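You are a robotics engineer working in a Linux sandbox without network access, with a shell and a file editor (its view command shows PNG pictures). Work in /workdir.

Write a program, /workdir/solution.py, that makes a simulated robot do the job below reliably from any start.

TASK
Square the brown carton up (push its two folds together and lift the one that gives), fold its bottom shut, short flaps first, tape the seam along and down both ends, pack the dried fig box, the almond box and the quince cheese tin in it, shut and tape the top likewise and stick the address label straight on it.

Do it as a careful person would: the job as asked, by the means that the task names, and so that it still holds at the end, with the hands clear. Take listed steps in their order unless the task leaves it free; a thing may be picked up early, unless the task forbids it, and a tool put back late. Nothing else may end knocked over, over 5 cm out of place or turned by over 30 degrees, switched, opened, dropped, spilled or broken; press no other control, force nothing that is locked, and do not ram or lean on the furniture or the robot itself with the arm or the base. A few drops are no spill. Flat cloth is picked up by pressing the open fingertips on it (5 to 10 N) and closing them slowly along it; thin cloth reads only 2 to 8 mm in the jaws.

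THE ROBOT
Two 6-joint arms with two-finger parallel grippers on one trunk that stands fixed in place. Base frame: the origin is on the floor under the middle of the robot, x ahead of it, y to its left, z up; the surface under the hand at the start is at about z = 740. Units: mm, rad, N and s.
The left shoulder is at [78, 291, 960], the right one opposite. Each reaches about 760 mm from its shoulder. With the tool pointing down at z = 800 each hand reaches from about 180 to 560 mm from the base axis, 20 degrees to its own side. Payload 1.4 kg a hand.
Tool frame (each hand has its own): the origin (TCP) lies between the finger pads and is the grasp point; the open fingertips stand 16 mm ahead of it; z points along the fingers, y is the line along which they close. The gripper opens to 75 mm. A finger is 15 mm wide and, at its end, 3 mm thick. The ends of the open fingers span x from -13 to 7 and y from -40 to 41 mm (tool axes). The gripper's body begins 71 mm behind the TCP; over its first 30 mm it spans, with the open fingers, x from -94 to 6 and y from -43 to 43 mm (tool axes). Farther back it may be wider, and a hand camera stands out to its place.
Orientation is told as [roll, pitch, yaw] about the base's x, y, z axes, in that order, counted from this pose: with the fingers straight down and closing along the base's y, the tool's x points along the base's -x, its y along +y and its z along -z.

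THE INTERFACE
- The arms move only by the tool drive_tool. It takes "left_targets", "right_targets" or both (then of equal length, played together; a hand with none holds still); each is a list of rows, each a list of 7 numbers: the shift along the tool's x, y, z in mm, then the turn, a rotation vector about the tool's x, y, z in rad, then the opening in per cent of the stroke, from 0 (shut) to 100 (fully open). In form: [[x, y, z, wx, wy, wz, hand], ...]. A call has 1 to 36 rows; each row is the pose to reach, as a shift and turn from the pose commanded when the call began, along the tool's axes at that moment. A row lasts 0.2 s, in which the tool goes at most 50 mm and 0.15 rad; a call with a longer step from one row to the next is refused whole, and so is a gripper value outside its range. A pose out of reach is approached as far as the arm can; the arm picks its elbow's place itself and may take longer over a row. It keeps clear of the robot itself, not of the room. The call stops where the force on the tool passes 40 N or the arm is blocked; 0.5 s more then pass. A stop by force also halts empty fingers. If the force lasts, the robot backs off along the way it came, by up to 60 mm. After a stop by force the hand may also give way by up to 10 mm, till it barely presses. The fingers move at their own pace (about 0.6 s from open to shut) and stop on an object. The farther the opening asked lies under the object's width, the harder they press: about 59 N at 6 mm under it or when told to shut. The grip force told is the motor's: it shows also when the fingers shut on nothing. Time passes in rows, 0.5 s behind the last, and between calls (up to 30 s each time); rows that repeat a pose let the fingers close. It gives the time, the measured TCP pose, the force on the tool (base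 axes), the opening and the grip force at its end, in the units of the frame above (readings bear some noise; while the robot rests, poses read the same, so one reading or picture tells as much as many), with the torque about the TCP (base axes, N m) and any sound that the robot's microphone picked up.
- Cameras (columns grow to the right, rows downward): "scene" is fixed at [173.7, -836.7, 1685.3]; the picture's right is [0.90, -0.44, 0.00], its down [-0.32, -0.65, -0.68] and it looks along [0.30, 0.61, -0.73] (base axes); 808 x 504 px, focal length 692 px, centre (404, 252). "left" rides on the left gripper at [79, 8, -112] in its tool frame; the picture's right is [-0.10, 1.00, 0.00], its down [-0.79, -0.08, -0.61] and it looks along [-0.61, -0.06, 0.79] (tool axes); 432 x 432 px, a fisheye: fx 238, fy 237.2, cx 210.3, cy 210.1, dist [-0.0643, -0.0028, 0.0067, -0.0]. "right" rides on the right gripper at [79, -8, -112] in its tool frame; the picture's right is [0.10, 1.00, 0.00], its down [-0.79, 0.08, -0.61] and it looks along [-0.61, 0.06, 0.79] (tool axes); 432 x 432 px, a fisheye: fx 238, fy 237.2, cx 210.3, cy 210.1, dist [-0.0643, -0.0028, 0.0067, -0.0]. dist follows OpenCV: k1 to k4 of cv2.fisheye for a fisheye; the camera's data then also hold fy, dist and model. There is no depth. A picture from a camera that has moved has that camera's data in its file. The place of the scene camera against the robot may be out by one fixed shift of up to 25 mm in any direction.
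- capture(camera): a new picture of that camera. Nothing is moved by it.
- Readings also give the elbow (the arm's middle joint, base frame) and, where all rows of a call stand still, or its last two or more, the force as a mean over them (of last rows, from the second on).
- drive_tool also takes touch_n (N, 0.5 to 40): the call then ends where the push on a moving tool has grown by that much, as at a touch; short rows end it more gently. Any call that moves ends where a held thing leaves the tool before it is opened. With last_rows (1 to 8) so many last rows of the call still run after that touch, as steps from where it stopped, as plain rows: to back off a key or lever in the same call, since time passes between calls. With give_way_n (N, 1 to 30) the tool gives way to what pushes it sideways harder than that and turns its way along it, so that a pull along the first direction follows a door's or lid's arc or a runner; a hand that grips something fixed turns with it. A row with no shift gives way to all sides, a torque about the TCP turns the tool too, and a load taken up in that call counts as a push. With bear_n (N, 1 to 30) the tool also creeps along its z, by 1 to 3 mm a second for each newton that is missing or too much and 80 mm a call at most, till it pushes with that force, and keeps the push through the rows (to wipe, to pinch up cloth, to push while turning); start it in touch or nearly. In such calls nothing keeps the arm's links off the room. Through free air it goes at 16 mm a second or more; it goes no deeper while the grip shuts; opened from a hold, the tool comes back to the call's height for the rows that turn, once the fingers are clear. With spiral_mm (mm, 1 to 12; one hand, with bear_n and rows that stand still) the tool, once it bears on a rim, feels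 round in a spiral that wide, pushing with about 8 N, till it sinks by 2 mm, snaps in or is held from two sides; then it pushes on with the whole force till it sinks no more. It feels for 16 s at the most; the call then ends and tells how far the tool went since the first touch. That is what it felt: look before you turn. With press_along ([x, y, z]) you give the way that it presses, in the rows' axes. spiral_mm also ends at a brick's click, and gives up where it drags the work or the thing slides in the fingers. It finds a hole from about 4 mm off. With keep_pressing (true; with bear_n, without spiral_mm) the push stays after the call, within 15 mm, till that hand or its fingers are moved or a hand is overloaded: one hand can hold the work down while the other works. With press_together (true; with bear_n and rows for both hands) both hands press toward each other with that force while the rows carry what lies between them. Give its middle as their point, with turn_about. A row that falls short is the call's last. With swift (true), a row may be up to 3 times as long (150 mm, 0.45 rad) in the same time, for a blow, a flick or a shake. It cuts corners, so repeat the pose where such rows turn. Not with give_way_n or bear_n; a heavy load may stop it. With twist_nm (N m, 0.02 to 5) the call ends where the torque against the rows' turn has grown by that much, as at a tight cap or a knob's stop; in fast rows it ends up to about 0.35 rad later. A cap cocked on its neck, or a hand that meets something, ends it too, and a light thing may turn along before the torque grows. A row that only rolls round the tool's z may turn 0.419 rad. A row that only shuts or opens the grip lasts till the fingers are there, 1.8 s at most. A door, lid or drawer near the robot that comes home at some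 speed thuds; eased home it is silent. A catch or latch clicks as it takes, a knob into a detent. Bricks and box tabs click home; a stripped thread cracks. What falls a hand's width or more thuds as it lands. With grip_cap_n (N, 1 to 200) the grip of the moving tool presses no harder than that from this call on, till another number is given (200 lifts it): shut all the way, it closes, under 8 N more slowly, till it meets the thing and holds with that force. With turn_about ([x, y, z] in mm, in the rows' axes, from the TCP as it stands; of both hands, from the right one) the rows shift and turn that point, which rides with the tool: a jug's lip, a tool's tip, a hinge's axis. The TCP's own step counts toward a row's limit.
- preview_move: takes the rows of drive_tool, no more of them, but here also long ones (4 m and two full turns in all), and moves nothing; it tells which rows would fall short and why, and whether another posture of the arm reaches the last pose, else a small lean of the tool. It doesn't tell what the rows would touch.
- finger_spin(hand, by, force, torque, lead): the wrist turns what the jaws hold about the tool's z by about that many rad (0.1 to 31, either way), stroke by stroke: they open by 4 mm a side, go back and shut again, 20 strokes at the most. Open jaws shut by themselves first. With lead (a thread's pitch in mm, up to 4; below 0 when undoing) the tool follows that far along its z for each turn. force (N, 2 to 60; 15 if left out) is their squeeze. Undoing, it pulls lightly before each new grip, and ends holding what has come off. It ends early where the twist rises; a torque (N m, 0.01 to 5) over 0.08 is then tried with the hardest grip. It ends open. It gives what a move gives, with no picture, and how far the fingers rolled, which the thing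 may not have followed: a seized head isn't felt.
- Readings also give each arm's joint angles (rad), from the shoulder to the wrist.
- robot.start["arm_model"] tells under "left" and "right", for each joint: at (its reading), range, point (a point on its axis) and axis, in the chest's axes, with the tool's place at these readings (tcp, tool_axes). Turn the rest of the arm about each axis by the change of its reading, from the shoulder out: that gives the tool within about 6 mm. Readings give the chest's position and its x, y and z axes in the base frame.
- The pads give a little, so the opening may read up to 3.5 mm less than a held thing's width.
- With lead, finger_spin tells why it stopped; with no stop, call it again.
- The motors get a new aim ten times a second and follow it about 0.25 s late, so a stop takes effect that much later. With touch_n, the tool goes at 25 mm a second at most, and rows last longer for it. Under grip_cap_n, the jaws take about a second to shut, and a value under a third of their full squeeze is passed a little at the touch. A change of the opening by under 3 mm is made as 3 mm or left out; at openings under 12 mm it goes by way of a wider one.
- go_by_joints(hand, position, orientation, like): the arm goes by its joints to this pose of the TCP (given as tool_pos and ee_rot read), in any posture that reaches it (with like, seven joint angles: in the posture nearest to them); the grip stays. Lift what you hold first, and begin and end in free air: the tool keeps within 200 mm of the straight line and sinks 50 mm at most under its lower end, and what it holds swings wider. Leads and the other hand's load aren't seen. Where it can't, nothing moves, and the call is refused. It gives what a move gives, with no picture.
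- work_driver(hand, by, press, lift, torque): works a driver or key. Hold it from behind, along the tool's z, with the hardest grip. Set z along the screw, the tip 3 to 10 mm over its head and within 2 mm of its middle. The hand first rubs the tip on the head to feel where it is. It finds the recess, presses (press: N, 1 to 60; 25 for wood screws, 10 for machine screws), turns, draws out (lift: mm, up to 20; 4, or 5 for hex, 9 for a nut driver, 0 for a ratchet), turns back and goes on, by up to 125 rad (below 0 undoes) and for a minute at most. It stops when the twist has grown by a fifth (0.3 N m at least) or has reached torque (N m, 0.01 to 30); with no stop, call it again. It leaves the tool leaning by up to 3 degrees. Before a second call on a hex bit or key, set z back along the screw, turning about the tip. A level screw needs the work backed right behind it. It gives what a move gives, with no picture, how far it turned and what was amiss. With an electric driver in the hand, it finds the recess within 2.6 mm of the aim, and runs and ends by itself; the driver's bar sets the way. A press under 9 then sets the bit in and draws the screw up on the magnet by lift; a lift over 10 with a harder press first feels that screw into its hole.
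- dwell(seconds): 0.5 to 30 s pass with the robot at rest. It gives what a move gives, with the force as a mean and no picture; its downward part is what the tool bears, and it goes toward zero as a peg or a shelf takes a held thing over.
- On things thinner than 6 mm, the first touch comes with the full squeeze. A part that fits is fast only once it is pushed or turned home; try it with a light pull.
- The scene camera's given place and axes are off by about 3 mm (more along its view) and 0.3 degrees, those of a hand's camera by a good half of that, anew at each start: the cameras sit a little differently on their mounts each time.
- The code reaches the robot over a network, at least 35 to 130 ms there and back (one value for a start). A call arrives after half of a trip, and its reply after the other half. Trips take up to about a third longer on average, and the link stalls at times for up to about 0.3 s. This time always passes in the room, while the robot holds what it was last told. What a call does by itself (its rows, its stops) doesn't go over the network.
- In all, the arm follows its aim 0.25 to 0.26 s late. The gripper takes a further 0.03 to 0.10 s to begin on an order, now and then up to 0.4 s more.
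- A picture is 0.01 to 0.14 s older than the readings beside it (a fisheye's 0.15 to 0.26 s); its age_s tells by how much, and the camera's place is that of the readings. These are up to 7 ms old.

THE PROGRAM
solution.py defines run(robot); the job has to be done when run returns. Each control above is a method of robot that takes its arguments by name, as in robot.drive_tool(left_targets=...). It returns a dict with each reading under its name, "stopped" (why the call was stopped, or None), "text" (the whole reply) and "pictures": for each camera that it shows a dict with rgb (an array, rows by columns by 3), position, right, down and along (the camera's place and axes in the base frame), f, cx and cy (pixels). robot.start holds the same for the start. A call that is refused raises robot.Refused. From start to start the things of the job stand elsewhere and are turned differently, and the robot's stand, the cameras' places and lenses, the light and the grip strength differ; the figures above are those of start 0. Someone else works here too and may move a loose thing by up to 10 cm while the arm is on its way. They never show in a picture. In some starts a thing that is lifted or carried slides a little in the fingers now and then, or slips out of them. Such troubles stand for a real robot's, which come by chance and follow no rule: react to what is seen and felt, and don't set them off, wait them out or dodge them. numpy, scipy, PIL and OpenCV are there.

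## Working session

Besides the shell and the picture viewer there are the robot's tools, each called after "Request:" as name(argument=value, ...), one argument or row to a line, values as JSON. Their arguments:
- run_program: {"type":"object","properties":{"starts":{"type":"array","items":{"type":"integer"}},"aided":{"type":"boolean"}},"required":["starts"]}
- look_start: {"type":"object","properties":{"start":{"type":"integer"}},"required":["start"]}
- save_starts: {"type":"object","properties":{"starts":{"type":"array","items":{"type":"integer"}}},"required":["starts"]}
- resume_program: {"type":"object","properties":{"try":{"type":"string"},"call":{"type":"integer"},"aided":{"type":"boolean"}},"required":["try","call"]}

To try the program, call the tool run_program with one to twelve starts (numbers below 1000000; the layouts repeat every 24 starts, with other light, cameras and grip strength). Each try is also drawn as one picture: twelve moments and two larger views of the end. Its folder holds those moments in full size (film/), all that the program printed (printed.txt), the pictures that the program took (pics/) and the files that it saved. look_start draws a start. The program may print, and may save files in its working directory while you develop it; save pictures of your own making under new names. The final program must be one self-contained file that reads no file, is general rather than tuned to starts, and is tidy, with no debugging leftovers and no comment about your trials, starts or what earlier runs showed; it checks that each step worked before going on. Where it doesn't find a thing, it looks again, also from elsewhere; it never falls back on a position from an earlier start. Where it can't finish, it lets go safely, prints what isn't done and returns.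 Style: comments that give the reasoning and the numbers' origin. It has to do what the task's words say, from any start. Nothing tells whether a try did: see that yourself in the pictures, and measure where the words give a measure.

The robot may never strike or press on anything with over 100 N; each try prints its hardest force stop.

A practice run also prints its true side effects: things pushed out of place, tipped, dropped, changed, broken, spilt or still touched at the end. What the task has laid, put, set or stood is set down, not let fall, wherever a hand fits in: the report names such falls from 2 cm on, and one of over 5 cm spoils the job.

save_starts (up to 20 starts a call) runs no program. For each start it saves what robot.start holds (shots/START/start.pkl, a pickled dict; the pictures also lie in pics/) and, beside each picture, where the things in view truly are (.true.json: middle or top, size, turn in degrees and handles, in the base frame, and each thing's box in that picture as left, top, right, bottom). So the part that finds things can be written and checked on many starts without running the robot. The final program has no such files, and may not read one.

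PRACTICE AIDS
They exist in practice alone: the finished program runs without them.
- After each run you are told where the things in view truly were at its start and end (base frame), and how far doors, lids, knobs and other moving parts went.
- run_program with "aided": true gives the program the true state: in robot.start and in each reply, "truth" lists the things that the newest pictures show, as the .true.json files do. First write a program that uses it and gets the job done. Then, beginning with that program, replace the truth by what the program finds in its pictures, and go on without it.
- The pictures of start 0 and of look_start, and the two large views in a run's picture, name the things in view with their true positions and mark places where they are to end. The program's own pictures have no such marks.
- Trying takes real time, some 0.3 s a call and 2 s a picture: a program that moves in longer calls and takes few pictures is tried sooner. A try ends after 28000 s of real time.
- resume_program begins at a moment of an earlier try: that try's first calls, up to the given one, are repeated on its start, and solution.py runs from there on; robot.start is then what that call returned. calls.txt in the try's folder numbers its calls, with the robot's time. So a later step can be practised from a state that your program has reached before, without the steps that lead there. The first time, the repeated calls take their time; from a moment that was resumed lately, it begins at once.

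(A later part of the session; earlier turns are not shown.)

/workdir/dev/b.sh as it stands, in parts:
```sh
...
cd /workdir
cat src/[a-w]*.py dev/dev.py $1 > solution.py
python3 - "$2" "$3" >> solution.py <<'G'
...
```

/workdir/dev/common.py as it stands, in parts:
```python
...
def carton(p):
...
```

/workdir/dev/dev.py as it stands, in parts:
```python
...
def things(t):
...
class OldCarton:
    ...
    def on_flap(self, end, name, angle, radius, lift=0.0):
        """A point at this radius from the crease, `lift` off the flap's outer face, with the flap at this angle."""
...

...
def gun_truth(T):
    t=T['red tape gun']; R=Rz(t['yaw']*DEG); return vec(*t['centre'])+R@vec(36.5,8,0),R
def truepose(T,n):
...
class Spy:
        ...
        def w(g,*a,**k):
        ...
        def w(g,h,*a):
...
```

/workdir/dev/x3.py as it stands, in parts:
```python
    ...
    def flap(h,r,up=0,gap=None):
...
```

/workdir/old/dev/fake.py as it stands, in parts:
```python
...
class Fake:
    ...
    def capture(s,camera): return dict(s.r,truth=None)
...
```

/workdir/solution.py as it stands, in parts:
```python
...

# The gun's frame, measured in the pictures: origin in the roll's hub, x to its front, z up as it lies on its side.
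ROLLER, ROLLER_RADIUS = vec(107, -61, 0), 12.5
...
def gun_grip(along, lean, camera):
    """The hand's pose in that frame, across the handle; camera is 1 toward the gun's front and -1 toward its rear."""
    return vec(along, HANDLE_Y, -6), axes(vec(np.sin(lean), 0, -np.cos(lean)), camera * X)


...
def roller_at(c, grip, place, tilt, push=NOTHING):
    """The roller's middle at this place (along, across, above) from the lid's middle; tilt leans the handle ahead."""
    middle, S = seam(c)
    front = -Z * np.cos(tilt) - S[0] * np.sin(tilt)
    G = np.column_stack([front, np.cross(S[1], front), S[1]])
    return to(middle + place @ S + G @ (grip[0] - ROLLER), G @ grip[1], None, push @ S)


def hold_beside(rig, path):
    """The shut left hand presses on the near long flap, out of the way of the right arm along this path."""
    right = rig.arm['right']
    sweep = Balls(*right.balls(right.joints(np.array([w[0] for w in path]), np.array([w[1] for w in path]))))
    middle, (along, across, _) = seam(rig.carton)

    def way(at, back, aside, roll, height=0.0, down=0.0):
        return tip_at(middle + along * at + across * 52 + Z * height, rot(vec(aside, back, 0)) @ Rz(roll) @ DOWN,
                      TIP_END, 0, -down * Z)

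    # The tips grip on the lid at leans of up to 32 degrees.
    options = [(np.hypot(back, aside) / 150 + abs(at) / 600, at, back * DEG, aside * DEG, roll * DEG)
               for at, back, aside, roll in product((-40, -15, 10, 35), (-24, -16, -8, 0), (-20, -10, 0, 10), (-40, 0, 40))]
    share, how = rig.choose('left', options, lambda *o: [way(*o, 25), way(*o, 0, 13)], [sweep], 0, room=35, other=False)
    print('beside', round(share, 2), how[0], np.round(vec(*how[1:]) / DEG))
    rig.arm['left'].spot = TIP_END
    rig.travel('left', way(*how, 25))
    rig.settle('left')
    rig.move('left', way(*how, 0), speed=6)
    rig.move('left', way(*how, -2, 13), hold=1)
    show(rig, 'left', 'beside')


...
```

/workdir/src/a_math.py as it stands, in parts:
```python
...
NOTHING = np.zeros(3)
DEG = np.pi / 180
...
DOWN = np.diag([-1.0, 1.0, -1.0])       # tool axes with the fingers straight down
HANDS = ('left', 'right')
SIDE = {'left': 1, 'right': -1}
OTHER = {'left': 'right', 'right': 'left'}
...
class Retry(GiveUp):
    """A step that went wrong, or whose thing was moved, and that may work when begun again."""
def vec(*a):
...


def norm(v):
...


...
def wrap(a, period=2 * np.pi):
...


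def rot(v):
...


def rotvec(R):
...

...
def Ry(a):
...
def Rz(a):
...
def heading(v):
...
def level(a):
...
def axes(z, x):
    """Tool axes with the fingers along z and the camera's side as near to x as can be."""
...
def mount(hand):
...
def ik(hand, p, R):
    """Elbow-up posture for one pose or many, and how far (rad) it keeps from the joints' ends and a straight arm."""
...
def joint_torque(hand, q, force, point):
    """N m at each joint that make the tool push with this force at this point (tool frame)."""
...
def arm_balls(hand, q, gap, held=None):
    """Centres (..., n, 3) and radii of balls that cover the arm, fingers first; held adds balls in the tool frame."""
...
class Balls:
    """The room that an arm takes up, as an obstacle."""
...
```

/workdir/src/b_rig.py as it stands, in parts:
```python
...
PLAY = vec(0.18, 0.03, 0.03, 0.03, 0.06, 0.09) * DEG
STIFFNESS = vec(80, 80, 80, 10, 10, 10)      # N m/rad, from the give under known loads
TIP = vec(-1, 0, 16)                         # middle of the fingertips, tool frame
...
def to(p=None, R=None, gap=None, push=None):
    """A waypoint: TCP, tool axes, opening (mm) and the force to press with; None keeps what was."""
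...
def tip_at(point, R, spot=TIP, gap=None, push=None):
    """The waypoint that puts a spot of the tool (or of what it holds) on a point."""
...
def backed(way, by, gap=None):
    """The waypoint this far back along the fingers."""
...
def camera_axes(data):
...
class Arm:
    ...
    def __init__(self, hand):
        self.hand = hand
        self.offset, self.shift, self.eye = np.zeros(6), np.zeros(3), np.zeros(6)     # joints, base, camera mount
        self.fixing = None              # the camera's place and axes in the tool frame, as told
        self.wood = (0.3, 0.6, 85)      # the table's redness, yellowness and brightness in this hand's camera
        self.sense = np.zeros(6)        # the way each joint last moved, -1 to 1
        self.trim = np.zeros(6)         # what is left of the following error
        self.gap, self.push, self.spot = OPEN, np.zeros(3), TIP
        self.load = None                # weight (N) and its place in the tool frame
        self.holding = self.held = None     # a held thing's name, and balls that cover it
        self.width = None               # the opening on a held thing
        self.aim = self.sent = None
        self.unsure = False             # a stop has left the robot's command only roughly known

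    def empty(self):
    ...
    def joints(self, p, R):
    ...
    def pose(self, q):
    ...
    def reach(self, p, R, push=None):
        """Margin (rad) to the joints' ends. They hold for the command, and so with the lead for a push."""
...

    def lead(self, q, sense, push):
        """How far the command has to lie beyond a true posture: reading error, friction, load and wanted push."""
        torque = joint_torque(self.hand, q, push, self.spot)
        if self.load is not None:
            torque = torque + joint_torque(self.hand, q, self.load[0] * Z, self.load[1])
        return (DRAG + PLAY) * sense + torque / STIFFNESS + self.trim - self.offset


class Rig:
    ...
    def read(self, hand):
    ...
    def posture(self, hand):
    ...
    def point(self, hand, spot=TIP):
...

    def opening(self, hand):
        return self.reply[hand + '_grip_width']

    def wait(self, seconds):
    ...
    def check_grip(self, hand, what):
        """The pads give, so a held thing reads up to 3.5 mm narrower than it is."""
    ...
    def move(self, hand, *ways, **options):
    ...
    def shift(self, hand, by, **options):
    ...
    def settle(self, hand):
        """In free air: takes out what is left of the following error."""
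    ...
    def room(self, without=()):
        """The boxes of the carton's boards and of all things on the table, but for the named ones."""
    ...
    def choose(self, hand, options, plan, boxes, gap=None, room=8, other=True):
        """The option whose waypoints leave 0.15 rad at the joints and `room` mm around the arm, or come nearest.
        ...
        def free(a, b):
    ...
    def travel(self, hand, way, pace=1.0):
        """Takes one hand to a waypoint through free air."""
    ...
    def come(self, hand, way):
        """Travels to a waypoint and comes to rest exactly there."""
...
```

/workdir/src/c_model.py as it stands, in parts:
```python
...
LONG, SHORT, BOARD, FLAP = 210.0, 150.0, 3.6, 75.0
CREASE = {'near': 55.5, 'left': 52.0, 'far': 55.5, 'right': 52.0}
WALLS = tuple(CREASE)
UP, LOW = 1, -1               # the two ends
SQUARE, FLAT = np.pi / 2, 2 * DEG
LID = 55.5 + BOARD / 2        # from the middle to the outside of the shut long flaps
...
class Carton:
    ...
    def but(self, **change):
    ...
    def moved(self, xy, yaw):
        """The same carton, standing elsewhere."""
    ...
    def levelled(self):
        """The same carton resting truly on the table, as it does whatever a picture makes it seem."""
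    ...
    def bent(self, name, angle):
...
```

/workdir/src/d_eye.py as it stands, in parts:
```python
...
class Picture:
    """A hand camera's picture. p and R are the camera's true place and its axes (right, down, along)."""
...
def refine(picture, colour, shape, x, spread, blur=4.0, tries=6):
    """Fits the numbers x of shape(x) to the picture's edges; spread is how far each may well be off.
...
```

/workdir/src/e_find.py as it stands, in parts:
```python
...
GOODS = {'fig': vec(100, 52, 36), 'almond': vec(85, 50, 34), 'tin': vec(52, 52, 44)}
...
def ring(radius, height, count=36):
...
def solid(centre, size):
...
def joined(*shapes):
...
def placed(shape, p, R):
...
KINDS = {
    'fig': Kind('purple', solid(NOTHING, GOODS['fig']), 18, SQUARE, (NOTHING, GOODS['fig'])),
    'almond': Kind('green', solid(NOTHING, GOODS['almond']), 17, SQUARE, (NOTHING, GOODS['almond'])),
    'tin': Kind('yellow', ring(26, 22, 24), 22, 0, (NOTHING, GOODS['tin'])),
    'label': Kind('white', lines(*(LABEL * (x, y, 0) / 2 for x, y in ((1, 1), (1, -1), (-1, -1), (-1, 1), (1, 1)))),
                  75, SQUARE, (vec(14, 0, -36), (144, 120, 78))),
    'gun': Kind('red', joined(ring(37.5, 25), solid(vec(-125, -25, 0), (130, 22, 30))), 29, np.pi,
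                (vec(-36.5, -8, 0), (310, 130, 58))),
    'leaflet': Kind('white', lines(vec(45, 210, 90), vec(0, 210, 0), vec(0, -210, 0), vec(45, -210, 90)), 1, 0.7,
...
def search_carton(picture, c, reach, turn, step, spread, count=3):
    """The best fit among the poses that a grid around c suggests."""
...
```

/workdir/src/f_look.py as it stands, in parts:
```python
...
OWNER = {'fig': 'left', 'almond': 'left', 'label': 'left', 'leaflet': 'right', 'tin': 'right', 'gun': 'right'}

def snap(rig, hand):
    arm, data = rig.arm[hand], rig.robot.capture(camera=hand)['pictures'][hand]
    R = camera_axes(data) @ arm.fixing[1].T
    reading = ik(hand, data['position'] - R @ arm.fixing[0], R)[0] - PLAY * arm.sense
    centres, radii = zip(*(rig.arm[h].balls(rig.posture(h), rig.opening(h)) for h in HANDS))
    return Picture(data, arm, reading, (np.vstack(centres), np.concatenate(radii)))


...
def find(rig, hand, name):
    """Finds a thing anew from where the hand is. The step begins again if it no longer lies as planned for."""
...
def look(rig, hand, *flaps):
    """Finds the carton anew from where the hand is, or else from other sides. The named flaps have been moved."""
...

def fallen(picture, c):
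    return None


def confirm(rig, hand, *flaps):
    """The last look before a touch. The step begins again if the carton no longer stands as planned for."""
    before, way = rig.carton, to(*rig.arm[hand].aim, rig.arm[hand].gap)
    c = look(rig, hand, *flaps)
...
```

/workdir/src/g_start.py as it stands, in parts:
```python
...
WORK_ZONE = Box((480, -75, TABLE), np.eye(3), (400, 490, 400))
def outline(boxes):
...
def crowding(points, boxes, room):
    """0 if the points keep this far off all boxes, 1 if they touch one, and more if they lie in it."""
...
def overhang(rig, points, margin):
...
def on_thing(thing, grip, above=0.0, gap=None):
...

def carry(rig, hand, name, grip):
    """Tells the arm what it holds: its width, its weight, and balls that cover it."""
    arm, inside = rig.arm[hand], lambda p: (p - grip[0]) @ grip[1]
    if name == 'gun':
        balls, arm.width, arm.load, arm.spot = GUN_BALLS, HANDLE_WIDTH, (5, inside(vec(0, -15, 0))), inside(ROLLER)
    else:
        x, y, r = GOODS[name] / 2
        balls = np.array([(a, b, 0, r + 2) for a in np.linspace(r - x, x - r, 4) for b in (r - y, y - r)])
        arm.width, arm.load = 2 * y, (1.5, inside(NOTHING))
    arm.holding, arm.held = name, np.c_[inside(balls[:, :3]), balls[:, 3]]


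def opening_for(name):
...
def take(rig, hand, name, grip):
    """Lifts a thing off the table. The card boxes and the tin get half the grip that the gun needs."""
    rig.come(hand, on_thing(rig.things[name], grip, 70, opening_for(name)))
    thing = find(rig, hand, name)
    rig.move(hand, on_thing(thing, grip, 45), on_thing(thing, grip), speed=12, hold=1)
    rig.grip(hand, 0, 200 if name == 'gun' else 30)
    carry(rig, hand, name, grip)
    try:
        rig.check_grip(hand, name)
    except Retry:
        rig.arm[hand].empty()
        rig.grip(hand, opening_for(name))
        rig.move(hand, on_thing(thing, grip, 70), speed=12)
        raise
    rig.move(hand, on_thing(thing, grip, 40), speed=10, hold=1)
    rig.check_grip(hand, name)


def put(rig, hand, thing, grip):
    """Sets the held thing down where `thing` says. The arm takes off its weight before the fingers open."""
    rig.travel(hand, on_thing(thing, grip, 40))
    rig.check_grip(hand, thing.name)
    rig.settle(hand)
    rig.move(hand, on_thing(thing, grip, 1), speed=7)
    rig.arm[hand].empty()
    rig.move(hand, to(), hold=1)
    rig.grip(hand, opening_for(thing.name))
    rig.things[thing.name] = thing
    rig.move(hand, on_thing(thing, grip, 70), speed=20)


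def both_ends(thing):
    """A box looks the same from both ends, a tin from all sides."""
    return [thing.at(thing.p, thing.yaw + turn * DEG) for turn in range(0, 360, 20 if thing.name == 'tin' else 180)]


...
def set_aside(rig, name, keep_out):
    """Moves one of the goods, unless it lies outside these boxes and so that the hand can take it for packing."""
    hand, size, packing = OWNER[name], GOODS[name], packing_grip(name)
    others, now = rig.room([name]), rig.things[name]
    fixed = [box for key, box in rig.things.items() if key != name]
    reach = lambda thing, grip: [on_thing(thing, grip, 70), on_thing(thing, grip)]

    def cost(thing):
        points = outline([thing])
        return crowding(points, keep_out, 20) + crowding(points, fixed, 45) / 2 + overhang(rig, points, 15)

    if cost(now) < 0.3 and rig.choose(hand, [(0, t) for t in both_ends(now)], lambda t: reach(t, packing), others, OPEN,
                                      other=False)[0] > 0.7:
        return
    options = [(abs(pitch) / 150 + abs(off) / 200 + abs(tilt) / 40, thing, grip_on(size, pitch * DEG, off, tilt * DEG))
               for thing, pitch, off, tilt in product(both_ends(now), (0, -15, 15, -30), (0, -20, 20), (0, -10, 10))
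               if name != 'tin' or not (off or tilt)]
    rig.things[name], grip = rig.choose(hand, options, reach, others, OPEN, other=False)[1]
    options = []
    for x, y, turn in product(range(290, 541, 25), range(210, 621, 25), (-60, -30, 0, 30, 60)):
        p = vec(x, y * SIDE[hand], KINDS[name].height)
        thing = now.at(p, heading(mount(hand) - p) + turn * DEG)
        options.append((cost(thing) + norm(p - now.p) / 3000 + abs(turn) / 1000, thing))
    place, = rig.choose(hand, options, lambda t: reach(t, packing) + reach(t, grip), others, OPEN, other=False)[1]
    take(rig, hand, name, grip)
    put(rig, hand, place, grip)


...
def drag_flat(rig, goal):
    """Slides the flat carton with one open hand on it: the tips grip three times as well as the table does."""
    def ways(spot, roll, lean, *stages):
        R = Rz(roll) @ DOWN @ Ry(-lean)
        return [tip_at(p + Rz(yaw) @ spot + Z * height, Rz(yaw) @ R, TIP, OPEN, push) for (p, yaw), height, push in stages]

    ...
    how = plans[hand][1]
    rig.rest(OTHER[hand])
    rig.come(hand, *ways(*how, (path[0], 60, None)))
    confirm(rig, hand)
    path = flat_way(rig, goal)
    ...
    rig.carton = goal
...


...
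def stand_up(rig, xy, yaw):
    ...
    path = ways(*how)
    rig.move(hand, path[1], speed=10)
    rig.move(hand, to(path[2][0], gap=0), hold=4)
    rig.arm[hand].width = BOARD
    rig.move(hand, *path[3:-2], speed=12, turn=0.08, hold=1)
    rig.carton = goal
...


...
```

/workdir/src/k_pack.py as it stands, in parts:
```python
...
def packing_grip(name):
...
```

```bash
cd /workdir && python3 - <<'E'
import re
def sub(f,a,b,n=1):
    s=open(f).read(); assert s.count(a)>=1,(f,a); open(f,'w').write(s.replace(a,b) if n==0 else s.replace(a,b,n))
sub('src/b_rig.py','''        self.holding = self.held = None     # a held thing's name, and balls that cover it
''','''        self.holding = self.held = None     # a held thing's name, and balls that cover it
        self.grip = None                # the hand's pose in that thing's frame
''')
sub('src/b_rig.py','''    def lead(self, q, sense, push):''','''    def told(self, way):
        """A waypoint as the robot gets it, with the lead for its push. Its guard between the arms goes by that."""
        q = self.joints(way[0], way[1])
        return to(*self.pose(q + joint_torque(self.hand, q, way[3], self.spot) / STIFFNESS))

    def lead(self, q, sense, push):''')
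sub('src/b_rig.py','''    def opening(self, hand):''','''    def miss(self, hand):
        """How far the hand's spot stands from its aim. A push that meets nothing takes it 3 mm a newton too far."""
        arm = self.arm[hand]
        return self.point(hand, arm.spot) - arm.aim[0] - arm.aim[1] @ arm.spot

    def opening(self, hand):''')
# gun frame: origin truly in the hub
sub('src/e_find.py',"solid(vec(-125, -25, 0), (130, 22, 30))","solid(vec(-125, -27.5, 0), (130, 22, 30))")
sub('src/e_find.py',"(vec(-36.5, -8, 0), (310, 130, 58))","(vec(-36.5, -10.5, 0), (310, 130, 58))")
sub('dev/dev.py',"R@vec(36.5,8,0),R","R@vec(36.5,10.5,0),R")
sub('src/f_look.py','''def snap(rig, hand):
    arm, data = rig.arm[hand], rig.robot.capture(camera=hand)['pictures'][hand]
    R = camera_axes(data) @ arm.fixing[1].T
    reading = ik(hand, data['position'] - R @ arm.fixing[0], R)[0] - PLAY * arm.sense
    centres, radii = zip(*(rig.arm[h].balls(rig.posture(h), rig.opening(h)) for h in HANDS))
    return Picture(data, arm, reading, (np.vstack(centres), np.concatenate(radii)))
''','''def snap(rig, hand, of_held=False):
    """A picture from where the hand is. What the hands hold is masked out, unless the picture is of that."""
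    arm, data = rig.arm[hand], rig.robot.capture(camera=hand)['pictures'][hand]
    R = camera_axes(data) @ arm.fixing[1].T
    reading = ik(hand, data['position'] - R @ arm.fixing[0], R)[0] - PLAY * arm.sense
    balls = [(*arm_balls(h, rig.posture(h), rig.opening(h), None if of_held else rig.arm[h].held), rig.arm[h].shift) for h in HANDS]
    return Picture(data, arm, reading, (np.vstack([c + shift for c, _, shift in balls]), np.concatenate([r for _, r, _ in balls])))
''')
sub('src/f_look.py','''def fallen(picture, c):
    return None
''','''def fallen(picture, c):
    """The carton in a picture if it has tipped over a long side, or None."""
    spread = [6, 6, 2, 0.012, 0.012, 0.04]
    turned = [c.but(R=c.R @ Ry(turn)).levelled() for turn in (SQUARE, -SQUARE, np.pi)]
    fit = max((search_carton(picture, k, 160, 0.6, 12, spread) for k in turned), key=lambda fit: fit.score)
    return fit if fit.matched > 60 and fit.share > 0.65 else None
''')
sub('src/g_start.py','''    arm.holding, arm.held = name, np.c_[inside(balls[:, :3]), balls[:, 3]]
''','''    arm.holding, arm.grip, arm.held = name, grip, np.c_[inside(balls[:, :3]), balls[:, 3]]


def measure_grip(rig, hand):
    """Sees how the held thing lies in the hand now: between flat jaws it can slide two ways and pivot."""
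    arm = rig.arm[hand]
    name, (place, turn) = arm.holding, arm.grip
    rig.check_grip(hand, name)
    colour, shape = ('brown', ROLL) if name == 'gun' else (KINDS[name].colour, KINDS[name].shape)
    picture = snap(rig, hand, True)
    p, R = arm.pose(picture.reading + arm.offset)

    def seen(x):
        own = R @ rot(vec(0, x[3], 0)) @ turn.T
        return placed(shape, p + R @ x[:3] - own @ place, own)

    fits = [refine(picture, colour, seen, (slide, 0, 0, 0), (6, 1.5, 3, 0.08), 12) for slide in (0, -12, 12, -24, 24)]
    fit = max(fits, key=lambda fit: fit.score)
    if fit.share > 0.7 and fit.matched > 15:
        turn = turn @ rot(vec(0, -fit.x[3], 0))
        carry(rig, hand, name, (place - turn @ fit.x[:3], turn))
    return fit
''')
sub('src/g_start.py','''def put(rig, hand, thing, grip):
    """Sets the held thing down where `thing` says. The arm takes off its weight before the fingers open."""
    rig.travel(hand, on_thing(thing, grip, 40))
    rig.check_grip(hand, thing.name)
    rig.settle(hand)
    rig.move(hand, on_thing(thing, grip, 1), speed=7)
''','''def put(rig, hand, thing):
    """Sets the held thing down where `thing` says. The arm takes off its weight before the fingers open."""
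    rig.come(hand, on_thing(thing, rig.arm[hand].grip, 40))
    measure_grip(rig, hand)
    grip = rig.arm[hand].grip
    rig.move(hand, on_thing(thing, grip, 25), on_thing(thing, grip, 1), speed=7)
''')
sub('src/g_start.py',"    put(rig, hand, place, grip)\n","    put(rig, hand, place)\n")
sub('src/g_start.py','''    hand, size, packing = OWNER[name], GOODS[name], packing_grip(name)
''','''    hand, size, packing = OWNER[name], GOODS[name], packing_grip(name)
    put_back(rig, hand)
''')
sub('src/g_start.py','''def both_ends(thing):''','''def put_back(rig, hand):
    """Empties a hand that trouble has left holding something."""
    if rig.arm[hand].holding:
        put(rig, hand, rig.things[rig.arm[hand].holding])


def both_ends(thing):''')
sub('src/g_start.py',"    rig.come(hand, on_thing(rig.things[name], grip, 70, opening_for(name)))","    rig.rest(OTHER[hand])\n    rig.come(hand, on_thing(rig.things[name], grip, 70, opening_for(name)))")
E
cat > src/h_flaps.py <<'E'


# ---------------------------------------------------------------- folding the flaps

TIP_END = vec(-2, 0, 16)      # middle of the shut fingertips' end face


def spring_back(angle):
    """Where a flap comes to rest after it was bent this far (measured from 50 to 155 degrees)."""
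    return max(0.62 * (angle - 10 * DEG), 0)


def flap_hold(c, wall, side, angle=0.0, lean=52 * DEG, off=40, radius=55):
    """A grip on an open flap, 20 mm deep, from a hand that leans along it: upright, it would be out of reach."""
    _, along, out, _ = c.wall(wall)
    edge = c.R[:, 2] * np.cos(angle) - out * np.sin(angle)
    return to(c.on_flap(wall, angle, radius, -BOARD / 2) + along * side * off,
              axes(-edge * np.cos(lean) - along * side * np.sin(lean), along * side))


def grip_flap(rig, hand, way):
    rig.move(hand, way, speed=10)
    rig.move(hand, to(gap=0), hold=4)
    rig.arm[hand].width = BOARD
    rig.check_grip(hand, 'flap')


def leave_flap(rig, hand, gap=40):
    rig.arm[hand].empty()
    rig.move(hand, to(gap=gap), hold=2)
    rig.move(hand, backed(rig.arm[hand].aim, 60), speed=14, hold=1)


def stands_at(c, place, within):
    return norm(c.p[:2] - place[0]) < within and abs(wrap(c.yaw - place[1])) < within * 0.25 * DEG


@persistent
def shift_open(rig, place, within=12):
    """Moves the standing carton by one of its long flaps, unless it is within so many mm of the place."""
    def ways(wall, side, lean):
        c, (xy, yaw) = rig.carton, place
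        path = [flap_hold(c.moved(c.p[:2] + (xy - c.p[:2]) * t, c.yaw + wrap(yaw - c.yaw) * t), wall, side,
                          c.flaps[UP, wall], lean) for t in np.linspace(0, 1, 5)]
        return [backed(path[0], 60, 45), *path, backed(path[-1], 60)]

    if stands_at(rig.carton, place, within):
        return
    options = lambda hand: [(abs(lean - 52) / 100 + abs(rig.carton.flaps[UP, wall]) / 2, wall, SIDE[hand], lean * DEG)
                            for wall, lean in product(('far', 'near'), (40, 52, 64))]
    plans = {h: rig.choose(h, options(h), ways, list(rig.things.values()), 45, other=False) for h in HANDS}
    hand = max(HANDS, key=lambda h: plans[h][0])
    how = plans[hand][1]
    rig.rest(OTHER[hand])
    rig.arm[hand].spot = NOTHING
    rig.come(hand, ways(*how)[0])
    confirm(rig, hand, how[0])
    path = ways(*how)[1:-1]
    grip_flap(rig, hand, path[0])
    # Lifted by 5 mm the wall hardly rubs, and the carton keeps its shape; the soft wrist's lag is then made up for.
    rig.move(hand, *[to(p + 5 * Z, R) for p, R, *_ in path], speed=12, turn=0.08, hold=1)
    rig.carton = rig.carton.moved(*place)
    rig.move(hand, to(path[-1][0] - rig.miss(hand) * (1, 1, 0)), speed=6, hold=1)
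    leave_flap(rig, hand)
    if not stands_at(look(rig, hand), place, 20):
        raise Retry('the carton does not go to its place')


def crease(rig, hand, wall):
    """Folds a flap inward with the fingertips on its edge.

    A push on its face would slide the empty carton away. Pressing down on the edge folds it with a force that the
    table takes, and adds the friction for the 1.2 N inward that get it started.
    """
    long = wall in ('near', 'far')

    def way(angle, lean, pitch, camera, off, lift=0.0, down=0.0, inward=0.0):
        _, along, out, _ = rig.carton.wall(wall)
        lean = min(lean + angle / 5, max(lean, 20 * DEG))
        R = rot(out * pitch) @ axes(-Z * np.cos(lean) - out * np.sin(lean), camera * out)
        return tip_at(rig.carton.on_flap(wall, angle, FLAP) + along * off + lift * Z, R, TIP_END, 0, -down * Z - inward * out)

    # The tips' end face holds best on the edge when the hand leans outward a little.
    first = rig.carton.flaps[UP, wall]
    options = [(abs(lean - 14) / 120 + abs(pitch) / 150 + abs(off) / 1500, lean * DEG, pitch * DEG, camera, off)
               for lean, pitch, camera, off in product(range(-26, 27, 5), range(-24, 25, 6), (1, -1),
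                                                       (0, -35, 35, -70, 70) if long else (0, -25, 25))]
    # Forces measured on a long flap; a short one needs 0.8 of them.
    down = lambda a: (1.0 if long else 0.8) * np.interp(a / DEG, [0, 35, 60, 90], [9, 9, 7.5, 4.5])
    inward = lambda a: np.interp(a / DEG, [0, 15, 60, 90], [0, 1.2, 0.5, 0])
    plan = lambda *o: [way(first, *o, lift=12)] + [way(a, *o, down=down(a)) for a in np.linspace(first, SQUARE, 4)]
    giving = [(UP, w) for w in WALLS if w == wall or rig.carton.flaps[UP, w] > 30 * DEG]
    rig.rest(OTHER[hand])
    rig.arm[hand].spot = TIP_END
    how = rig.choose(hand, options, plan, rig.room(giving), 0)[1]
    rig.come(hand, way(first, *how, lift=12))
    first = confirm(rig, hand, wall).flaps[UP, wall]
    rig.move(hand, way(first, *how, lift=8), way(first, *how, lift=1), speed=5, hold=1)
    arc = np.linspace(first, SQUARE, max(int((SQUARE - first) / (7 * DEG)), 6) + 2)
    for part in np.split(arc, (1, 3, 5, 7)):
        rig.move(hand, *[way(a, *how, down=down(a), inward=inward(a)) for a in part], speed=6, hold=1)
        # Too low, the tips have missed the edge; too high, the flap is stuck and they drag the carton along.
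        if abs(rig.miss(hand)[2]) > 13:
            raise Retry(f'the {wall} flap does not fold')
    rest = spring_back(SQUARE)
    rig.move(hand, way(80 * DEG, *how, down=2), way((SQUARE + rest) / 2, *how, lift=3), way(rest, *how, lift=8),
             way(rest, *how, lift=25), speed=10, hold=1)
    rig.carton = rig.carton.bent(wall, rest)
    look(rig, hand, wall)


def overbend(rig, hand, wall):
    """Bends a creased short flap on to 150 degrees, so that it comes to rest level and the long ones pass over it.

    One finger pushes it down while the other stands outside the wall; shutting them then leaves the carton in place.
    """
    def way(height, inside, gap, lean, off, down=0.0):
        middle, along, out, _ = rig.carton.wall(wall)
        R = axes(-Z * np.cos(lean) + along * np.sin(lean), -along)
        return tip_at(middle + Z * (CREASE[wall] + height) + along * off - out * (inside - gap / 2), R, TIP, gap, -down * Z)

    options = [(abs(lean - 4) / 100, lean * DEG, off) for lean, off in product(range(0, 21, 4), range(-40, -9, 5))]
    plan = lambda *o: [way(62, 38, 52, *o), way(-35, 38, 52, *o, 3)]
    rig.rest(OTHER[hand])
    rig.arm[hand].spot = TIP
    how = rig.choose(hand, options, plan, rig.room([(UP, wall), wall]), 52, room=10)[1]
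    rig.come(hand, way(62, 38, 52, *how))
    # The push sets in where the finger meets the flap.
    meets = 38 / np.tan(np.clip(confirm(rig, hand, wall).flaps[UP, wall], 35 * DEG, SQUARE))
    rig.move(hand, way(meets + 5, 38, 52, *how), way(meets - 12, 38, 52, *how, 5), way(-15, 38, 52, *how, 5.5),
             way(-35, 38, 42, *how, 3), speed=7, hold=1)
    rig.move(hand, *[way(-35, gap - 2, gap, *how, 2) for gap in np.linspace(42, 20, 5)[1:]], hold=3)
    rig.wait(20)              # held for so long, the crease springs back by some 10 degrees less
    rig.move(hand, way(-33, 28, 34, *how, 2), way(-20, 34, 44, *how, 1), way(25, 34, 44, *how), speed=10, hold=1)
    rig.carton = rig.carton.bent(wall, SQUARE)
    look(rig, hand, wall)


@persistent
def fold_short(rig, wall, place):
    """Each hand folds the short flap on its own side."""
    shift_open(rig, place, 30)
    if rig.carton.flaps[UP, wall] < 36 * DEG:
        crease(rig, wall, wall)
    if rig.carton.flaps[UP, wall] > 36 * DEG:
        overbend(rig, wall, wall)
    if rig.carton.flaps[UP, wall] < 82 * DEG:
        raise Retry(f'the {wall} flap does not stay down')


def bend_long(rig, wall):
    """Bends a long flap down in a grip at its end. The push downward keeps the light carton from tipping."""
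    def way(angle, side, lean, off, last, down=0.0):
        p, R, *_ = flap_hold(rig.carton, wall, side, angle, lean, off, 60)
        return to(p, R, None, -down * Z)

    first = rig.carton.flaps[UP, wall]
    plan = lambda *o: ([backed(way(first, *o), 55), backed(way(spring_back(o[-1]), *o), 60)]
                       + [way(a, *o, 8) for a in np.linspace(first, o[-1], 5)])
    options = lambda hand: [((85 - last) / 40 + abs(lean - 60) / 200, SIDE[hand], lean * DEG, off, last * DEG)
                            for lean, off, last in product(range(45, 81, 5), (70, 85), range(65, 86, 5))]
    boxes = rig.room([(UP, w) for w in (wall, 'left', 'right')])
    for hand in HANDS:
        rig.arm[hand].spot = NOTHING
    plans = {h: rig.choose(h, options(h), plan, boxes, 10, room=3, other=False) for h in HANDS}
    hand = max(HANDS, key=lambda h: plans[h][0] + plans[h][1][-1])
    how = plans[hand][1]
    rig.rest(OTHER[hand])
    rig.come(hand, backed(way(first, *how), 55, 40))
    first = confirm(rig, hand, wall).flaps[UP, wall]
    grip_flap(rig, hand, way(first, *how))
    rig.move(hand, *[way(a, *how, 8) for a in np.linspace(first, how[-1], 10)], speed=8, turn=0.06, hold=1)
    rig.wait(15)
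    rest = spring_back(how[-1])
    rig.move(hand, *[way(a, *how, down) for a, down in zip(np.linspace(how[-1], rest, 4), (6, 4, 2, 0))], speed=8)
    rig.carton = rig.carton.bent(wall, rest)
    leave_flap(rig, hand, 20)
    look(rig, hand, wall)


@persistent
def fold_long(rig, wall, place):
    """Creases a long flap so that it rests leaning inward. Behind the far one no fingertip reaches its edge."""
    shift_open(rig, place, 20)
    if wall == 'near':
        crease(rig, 'right', wall)
    else:
        bend_long(rig, wall)
    if rig.carton.flaps[UP, wall] < (40 if wall == 'near' else 30) * DEG:
        raise Retry(f'the {wall} flap does not stay folded')


def seam(c):
    """Middle of the lid, and as rows the directions along the seam (leftward), across it (to the robot), and up."""
    along = level(c.yaw + np.pi / 2)
    return c.p + Z * LID, np.array([along, np.cross(Z, along), Z])


def hold_shut(rig):
    """The open left hand comes down on both long flaps and stays, leaning away from where the tape begins."""
    spot = vec(6, 0, 16)

    def way(at, lean, twist, height, gap=None, down=0.0, share=0.0):
        """share: 1 is midway between the flaps' edges as they stand, 0 on the seam."""
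        c, (middle, (along, across, _)) = rig.carton, seam(rig.carton)
        off = share * FLAP / 2 * (np.sin(c.flaps[UP, 'far']) - np.sin(c.flaps[UP, 'near']))
        R = Rz(twist) @ axes(-Z * np.cos(lean) - along * np.sin(lean), along)
        return tip_at(middle + along * at + across * off + Z * height, R, spot, gap, -down * Z)

    options = [(abs(at - 50) / 200 + abs(lean - 30) / 40 + twist / 60, at, lean * DEG, twist * DEG)
               for at, lean, twist in product((35, 50, 65, 80), (26, 30, 33, 36), (0, 8, 16, 24))]
    rig.arm['left'].spot = spot
    how = rig.choose('left', options, lambda *o: [way(*o, 70), way(*o, 0, down=14)], list(rig.things.values()), 72, other=False)[1]
    rig.come('left', way(*how, 70, 72, share=1))
    if min(confirm(rig, 'left', 'near', 'far').flaps[UP, w] for w in ('near', 'far')) < 70 * DEG:
        rig.move('left', way(*how, 62, share=1), way(*how, 46, share=1), speed=8)
        rig.move('left', way(*how, 34, down=6, share=0.5), way(*how, 20, 60, 11), way(*how, 8, 40, 13), speed=4)
    else:
        rig.move('left', way(*how, 25, 40), way(*how, 2), speed=8)
    rig.move('left', way(*how, 0, down=14), speed=4, hold=2)
    if abs(rig.miss('left')[2] + 4) > 9:      # the reading runs 0.3 mm a newton ahead of the tips
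        raise Retry('the long flaps do not go down')
    rig.carton = rig.carton.bent('near', SQUARE).bent('far', SQUARE)
E
cat > src/i_tape.py <<'E'


# ---------------------------------------------------------------- the tape gun

# The gun's frame, measured in the pictures: origin in the roll's hub, x to its front, z up as it lies on its side.
ROLLER, ROLLER_RADIUS = vec(107, -63.5, 0), 12.5
HANDLE_Y, HANDLE_WIDTH = -27.5, 22.0
ROLL = joined(ring(55.1, 25, 90), ring(38.6, 25, 90))
GUN_BALLS = np.array([(28 * np.cos(a), 28 * np.sin(a), 0, 30) for a in np.arange(7) * 2 * np.pi / 7]
                     + [(x, HANDLE_Y, 0, 17) for x in (-70, -100, -125, -150, -175)]
                     + [(x, -52, z, 15) for x in (55, 80, 105) for z in (-14, 14)])


def gun_grip(along, lean, camera):
    """The hand's pose in that frame, across the handle; camera is 1 toward the gun's front and -1 toward its rear."""
    return vec(along, HANDLE_Y, -6), axes(vec(np.sin(lean), 0, -np.cos(lean)), camera * X)


# The wrist only rolls far enough for taping with its camera toward the gun's front, and only reaches a gun that
# points away from the robot with the camera toward its rear. So the gun is parked crosswise and taken anew there.
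WORK = gun_grip(-80, 0, 1)


def carrying_grip(rig, *places):
    """The grip nearest to the gun's weight that reaches it at these places, and its share of the margins."""
    options = [((-95 - along) / 100 + lean / 150, gun_grip(along, lean * DEG, -1))
               for along, lean in product((-95, -110, -125), (0, 8, 16, 24, 32, 40))] + [(0.2, WORK)]
    plan = lambda grip: [way for place in places for way in down_to(place, grip)]
    return rig.choose('right', options, plan, rig.room(['gun']), 50, room=5, other=False)[1][0]


@persistent
def park_gun(rig):
    """Lays the gun at the table's right end, and returns where it lay."""
    put_back(rig, 'right')
    gun, others = rig.things['gun'], rig.room(['gun'])
    grip, options = carrying_grip(rig, gun), []
    for x, y, turn in product(range(360, 561, 25), range(-660, -449, 25), (70, 85, 100)):
        yaw = heading(vec(x, y, 0) - mount('right')) + turn * DEG
        place = gun.at(vec(x, y, KINDS['gun'].height) - Rz(yaw) @ vec(-90, HANDLE_Y, 0), yaw)
        points = outline([place])
        # It leaves the tin room beside the work zone; only its roll has to be on the table.
        options.append((crowding(points, [WORK_ZONE], 130) + crowding(points, others, 30) + overhang(rig, place.p[None], 80), place))
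    place, = rig.choose('right', options, lambda t: down_to(t, grip) + down_to(t, WORK), others, 50, room=5, other=False)[1]
    take(rig, 'right', 'gun', grip)
    gun = rig.things['gun']
    put(rig, 'right', place)
    return gun


@persistent
def return_gun(rig, home):
    put_back(rig, 'right')
    take(rig, 'right', 'gun', carrying_grip(rig, rig.things['gun'], home))
    put(rig, 'right', home)
    find(rig, 'right', 'gun')


def fetch_gun(rig):
    """Takes the gun for taping, and anew if it has slid more than 15 mm along its handle."""
    arm = rig.arm['right']
    if arm.holding and norm(arm.grip[0] - WORK[0]) > 15:
        put_back(rig, 'right')
    if not arm.holding:
        if rig.choose('right', [(0,)], lambda: down_to(rig.things['gun'], WORK), rig.room(['gun']), 50, 5, False)[0] < 0.3:
            park_gun(rig)
        take(rig, 'right', 'gun', WORK)


END, TAIL = LONG / 2 + BOARD, 55      # from the middle to the outside of an end wall; the roller's way down it
STEEP = 78 * DEG                      # the gun's tilt at the left wall, where the handle has to clear the table


def roller_at(c, grip, place, tilt, push=NOTHING, turn=NOTHING):
    """The roller's middle at this place (along, across, above) from the lid's middle; tilt leans the handle ahead."""
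    middle, S = seam(c)
    front = -Z * np.cos(tilt) - S[0] * np.sin(tilt)
    G = rot(turn) @ np.column_stack([front, np.cross(S[1], front), S[1]])
    return to(middle + place @ S + G @ (grip[0] - ROLLER), G @ grip[1], None, push @ S)


def hold_beside(rig, path):
    """The shut left hand presses on the near long flap, out of the way of the right arm along this path."""
    left, right = rig.arm['left'], rig.arm['right']
    path = path + [right.told(way) for way in path]
    swept = Balls(*right.balls(right.joints(np.array([w[0] for w in path]), np.array([w[1] for w in path]))))
    middle, (along, across, _) = seam(rig.carton)

    def way(at, back, aside, roll, height=0.0, down=0.0):
        return tip_at(middle + along * at + across * 52 + Z * height, rot(vec(aside, back, 0)) @ Rz(roll) @ DOWN,
                      TIP_END, 0, -down * Z)

    # The tips grip on the lid at leans of up to 32 degrees.
    options = [(np.hypot(back, aside) / 150 + abs(at) / 600, at, back * DEG, aside * DEG, roll * DEG)
               for at, back, aside, roll in product((-40, -15, 10, 35), (-24, -16, -8, 0), (-20, -10, 0, 10), (-40, 0, 40, 80))]
    left.spot = TIP_END
    plan = lambda *o: [way(*o, 25), way(*o, 0, 13), left.told(way(*o, -2, 13))]
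    how = rig.choose('left', options, plan, [swept], 0, room=40, other=False)[1]
    rig.come('left', way(*how, 25))
    rig.move('left', way(*how, 0), speed=6)
    rig.move('left', way(*how, -2, 13), hold=1)


def lift_left(rig):
    """The left hand lets go of the lid and waits high up, above the right arm's way."""
    rig.move('left', to(push=NOTHING), to(rig.arm['left'].aim[0] + 35 * Z), speed=10)
    rig.travel('left', to(vec(330, 440, 1280), axes(vec(1, 0.3, -0.3), -Z)))


class Roller:
    """Drives the gun's roller over the carton, and corrects the soft arm in the directions in which it is free."""

    def __init__(self, rig):
        self.rig, self.arm = rig, rig.arm['right']
        self.shift, self.turn = np.zeros(3), np.zeros(3)

    def ways(self, *stages, wall=False):
        """A stage is (along, above, tilt, push along, push up). Tape only sticks while the roller lies within 5
        degrees of flat on the card, so on the walls it follows the carton's skew."""
        turn = self.turn + Z * (self.rig.carton.skew - SQUARE) * wall
        return [roller_at(self.rig.carton, self.arm.grip, vec(t, 0, z) + self.shift, tilt, vec(ahead, 0, up), turn)
                for t, z, tilt, ahead, up in stages]

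    def roll(self, free, *stages, speed=5):
        """Returns where the roller got to."""
        rig, wall = self.rig, not free[0]
        rig.move('right', *self.ways(*stages, wall=wall), speed=speed, turn=0.06, hold=1)
        rig.check_grip('right', 'gun')
        middle, S = seam(rig.carton)
        place = S @ (rig.point('right', self.arm.spot) - middle)
        self.shift = np.clip(self.shift - 0.8 * (place - vec(stages[-1][0], 0, stages[-1][1])) * free, -12, 12)
        self.turn = np.clip(0.3 * self.turn - 0.7 * (rotvec(rig.at('right')[1] @ self.arm.aim[1].T)), -0.08, 0.08)
        return place


def lay_tape(rig):
    """Rolls the tape up the right wall, along the seam and down the left wall, and tears it off there."""
    roller, r = Roller(rig), ROLLER_RADIUS
    roll, on_wall, on_lid, on_edge = roller.roll, (0, 1, 1), (1, 1, 0), (0, 1, 0)
    roll(on_wall, (-END - r - 12, -TAIL, 0, 0, 0), speed=10)
    roll(on_wall, (-END - r - 4, -TAIL, 0, 0, 0))
    # The tape takes hold from 3.5 N on. Under a push the readings put the roller 4 mm and 1 mm a newton too far.
    roll(on_wall, (-END - r + 2, -TAIL, 0, 0, 0), (-END - r + 9, -TAIL, 0, 5.5, 0))
    roll(on_wall, (-END - r + 9, -30, 0, 5.5, 0.7))
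    roll(on_wall, (-END - r + 8, -12, 0, 4.5, 0.7))
    # It creeps over the edge with little push, or it would jump ahead by 12 mm for each newton.
    corner = roll(on_wall, (-END - r + 6, -4, 0, 2, 0.7))[0]
    for k in range(8):
        place = roll(on_edge, (corner + 4 * k, min(3 + 4 * k, r + 2), 0, 1.8, 0.3))
        if place[0] > corner + r + 3:
            break
    roller.shift[2] = 0
    roll(on_lid, (place[0] + 3, r, 0, 1.3, -2.5))
    for t in (35, 55, 80):
        roll(on_lid, (t - END, r, 0, 1, -6))
    lift_left(rig)            # 55 mm of tape hold the flaps
    for t, share, down in ((0, 0.2, 6), (35, 0.45, 6), (65, 0.7, 5.5), (END - 14, 1, 5)):
        roll(on_lid, (t, r, share * STEEP, 1, -down))
    hold_beside(rig, roller.ways((END - 14, r, STEEP, 1, -5), (END + r + 10, 0, STEEP, 0, 0), (END + r - 8, -TAIL, STEEP, -4.5, 0),
                                 (END + r + 25, -TAIL, STEEP, 0, 0)))
    height = roll(on_lid, (END - 8, r, STEEP, 1, -2.5))[2]
    for k in range(8):
        if roll(on_edge, (END - 2 + 5 * k, height - min(2 * k, 8), STEEP, 1, -2))[2] < height - 12:
            break
    for z, push in ((-8, 0.5), (-22, 1.5), (-30, 4), (-TAIL, 4.5)):
        roll(on_wall, (END + r - 3 - push, z, STEEP, -push, -0.7))
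    roll(NOTHING, (END + r + 12, -TAIL, STEEP, 0, 0))
    lift_left(rig)
    # With the gun tilted back the tape runs over the blade, and tears once 100 mm of it are free.
    for out, z in ((15, -TAIL + 10), (50, -10), (60, 40), (60, 70)):
        roll(NOTHING, (END + r + out, z, 35 * DEG, 0, 0), speed=12)


@persistent
def tape(rig, place):
    if rig.carton.flaps[UP, 'far'] < 70 * DEG:
        shift_open(rig, place, 30)
    fetch_gun(rig)
    rig.travel('right', *Roller(rig).ways((-END - ROLLER_RADIUS - 45, -TAIL, 0, 0, 0)))
    hold_shut(rig)
    rig.come('right', *Roller(rig).ways((-END - ROLLER_RADIUS - 30, -TAIL, 0, 0, 0)))
    measure_grip(rig, 'right')
    if norm(rig.arm['right'].grip[0] - WORK[0]) > 15:
        raise Retry('the gun slides in the hand')
    lay_tape(rig)


@persistent
def lay_down(rig, hand):
    put_back(rig, hand)


def shut_and_tape(rig, short_place, place):
    for wall in ('right', 'left'):
        fold_short(rig, wall, short_place)
    for wall in ('far', 'near'):
        fold_long(rig, wall, place)
    tape(rig, place)
    lay_down(rig, 'right')
E
python3 - <<'E'
def sub(f,a,b,n=1):
    s=open(f).read(); assert s.count(a)>=1,(f,a); open(f,'w').write(s.replace(a,b) if n==0 else s.replace(a,b,n))
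f='/workdir/src/g_start.py'
sub(f,'''def carry(rig, hand, name, grip):''','''def down_to(thing, grip):
    return [on_thing(thing, grip, 70), on_thing(thing, grip)]


def carry(rig, hand, name, grip):''')
sub(f,'''    reach = lambda thing, grip: [on_thing(thing, grip, 70), on_thing(thing, grip)]
''','')
sub(f,'reach(t, packing)','down_to(t, packing)',0); sub(f,'reach(t, grip)','down_to(t, grip)'); sub(f,'options, reach, others','options, down_to, others')
sub(f,'''    rig.move(hand, path[1], speed=10)
    rig.move(hand, to(path[2][0], gap=0), hold=4)
    rig.arm[hand].width = BOARD
''','''    rig.move(hand, path[1], speed=10)
    grip_flap(rig, hand, to(path[2][0], gap=0))
''')
E
```

```text
(no output)
```

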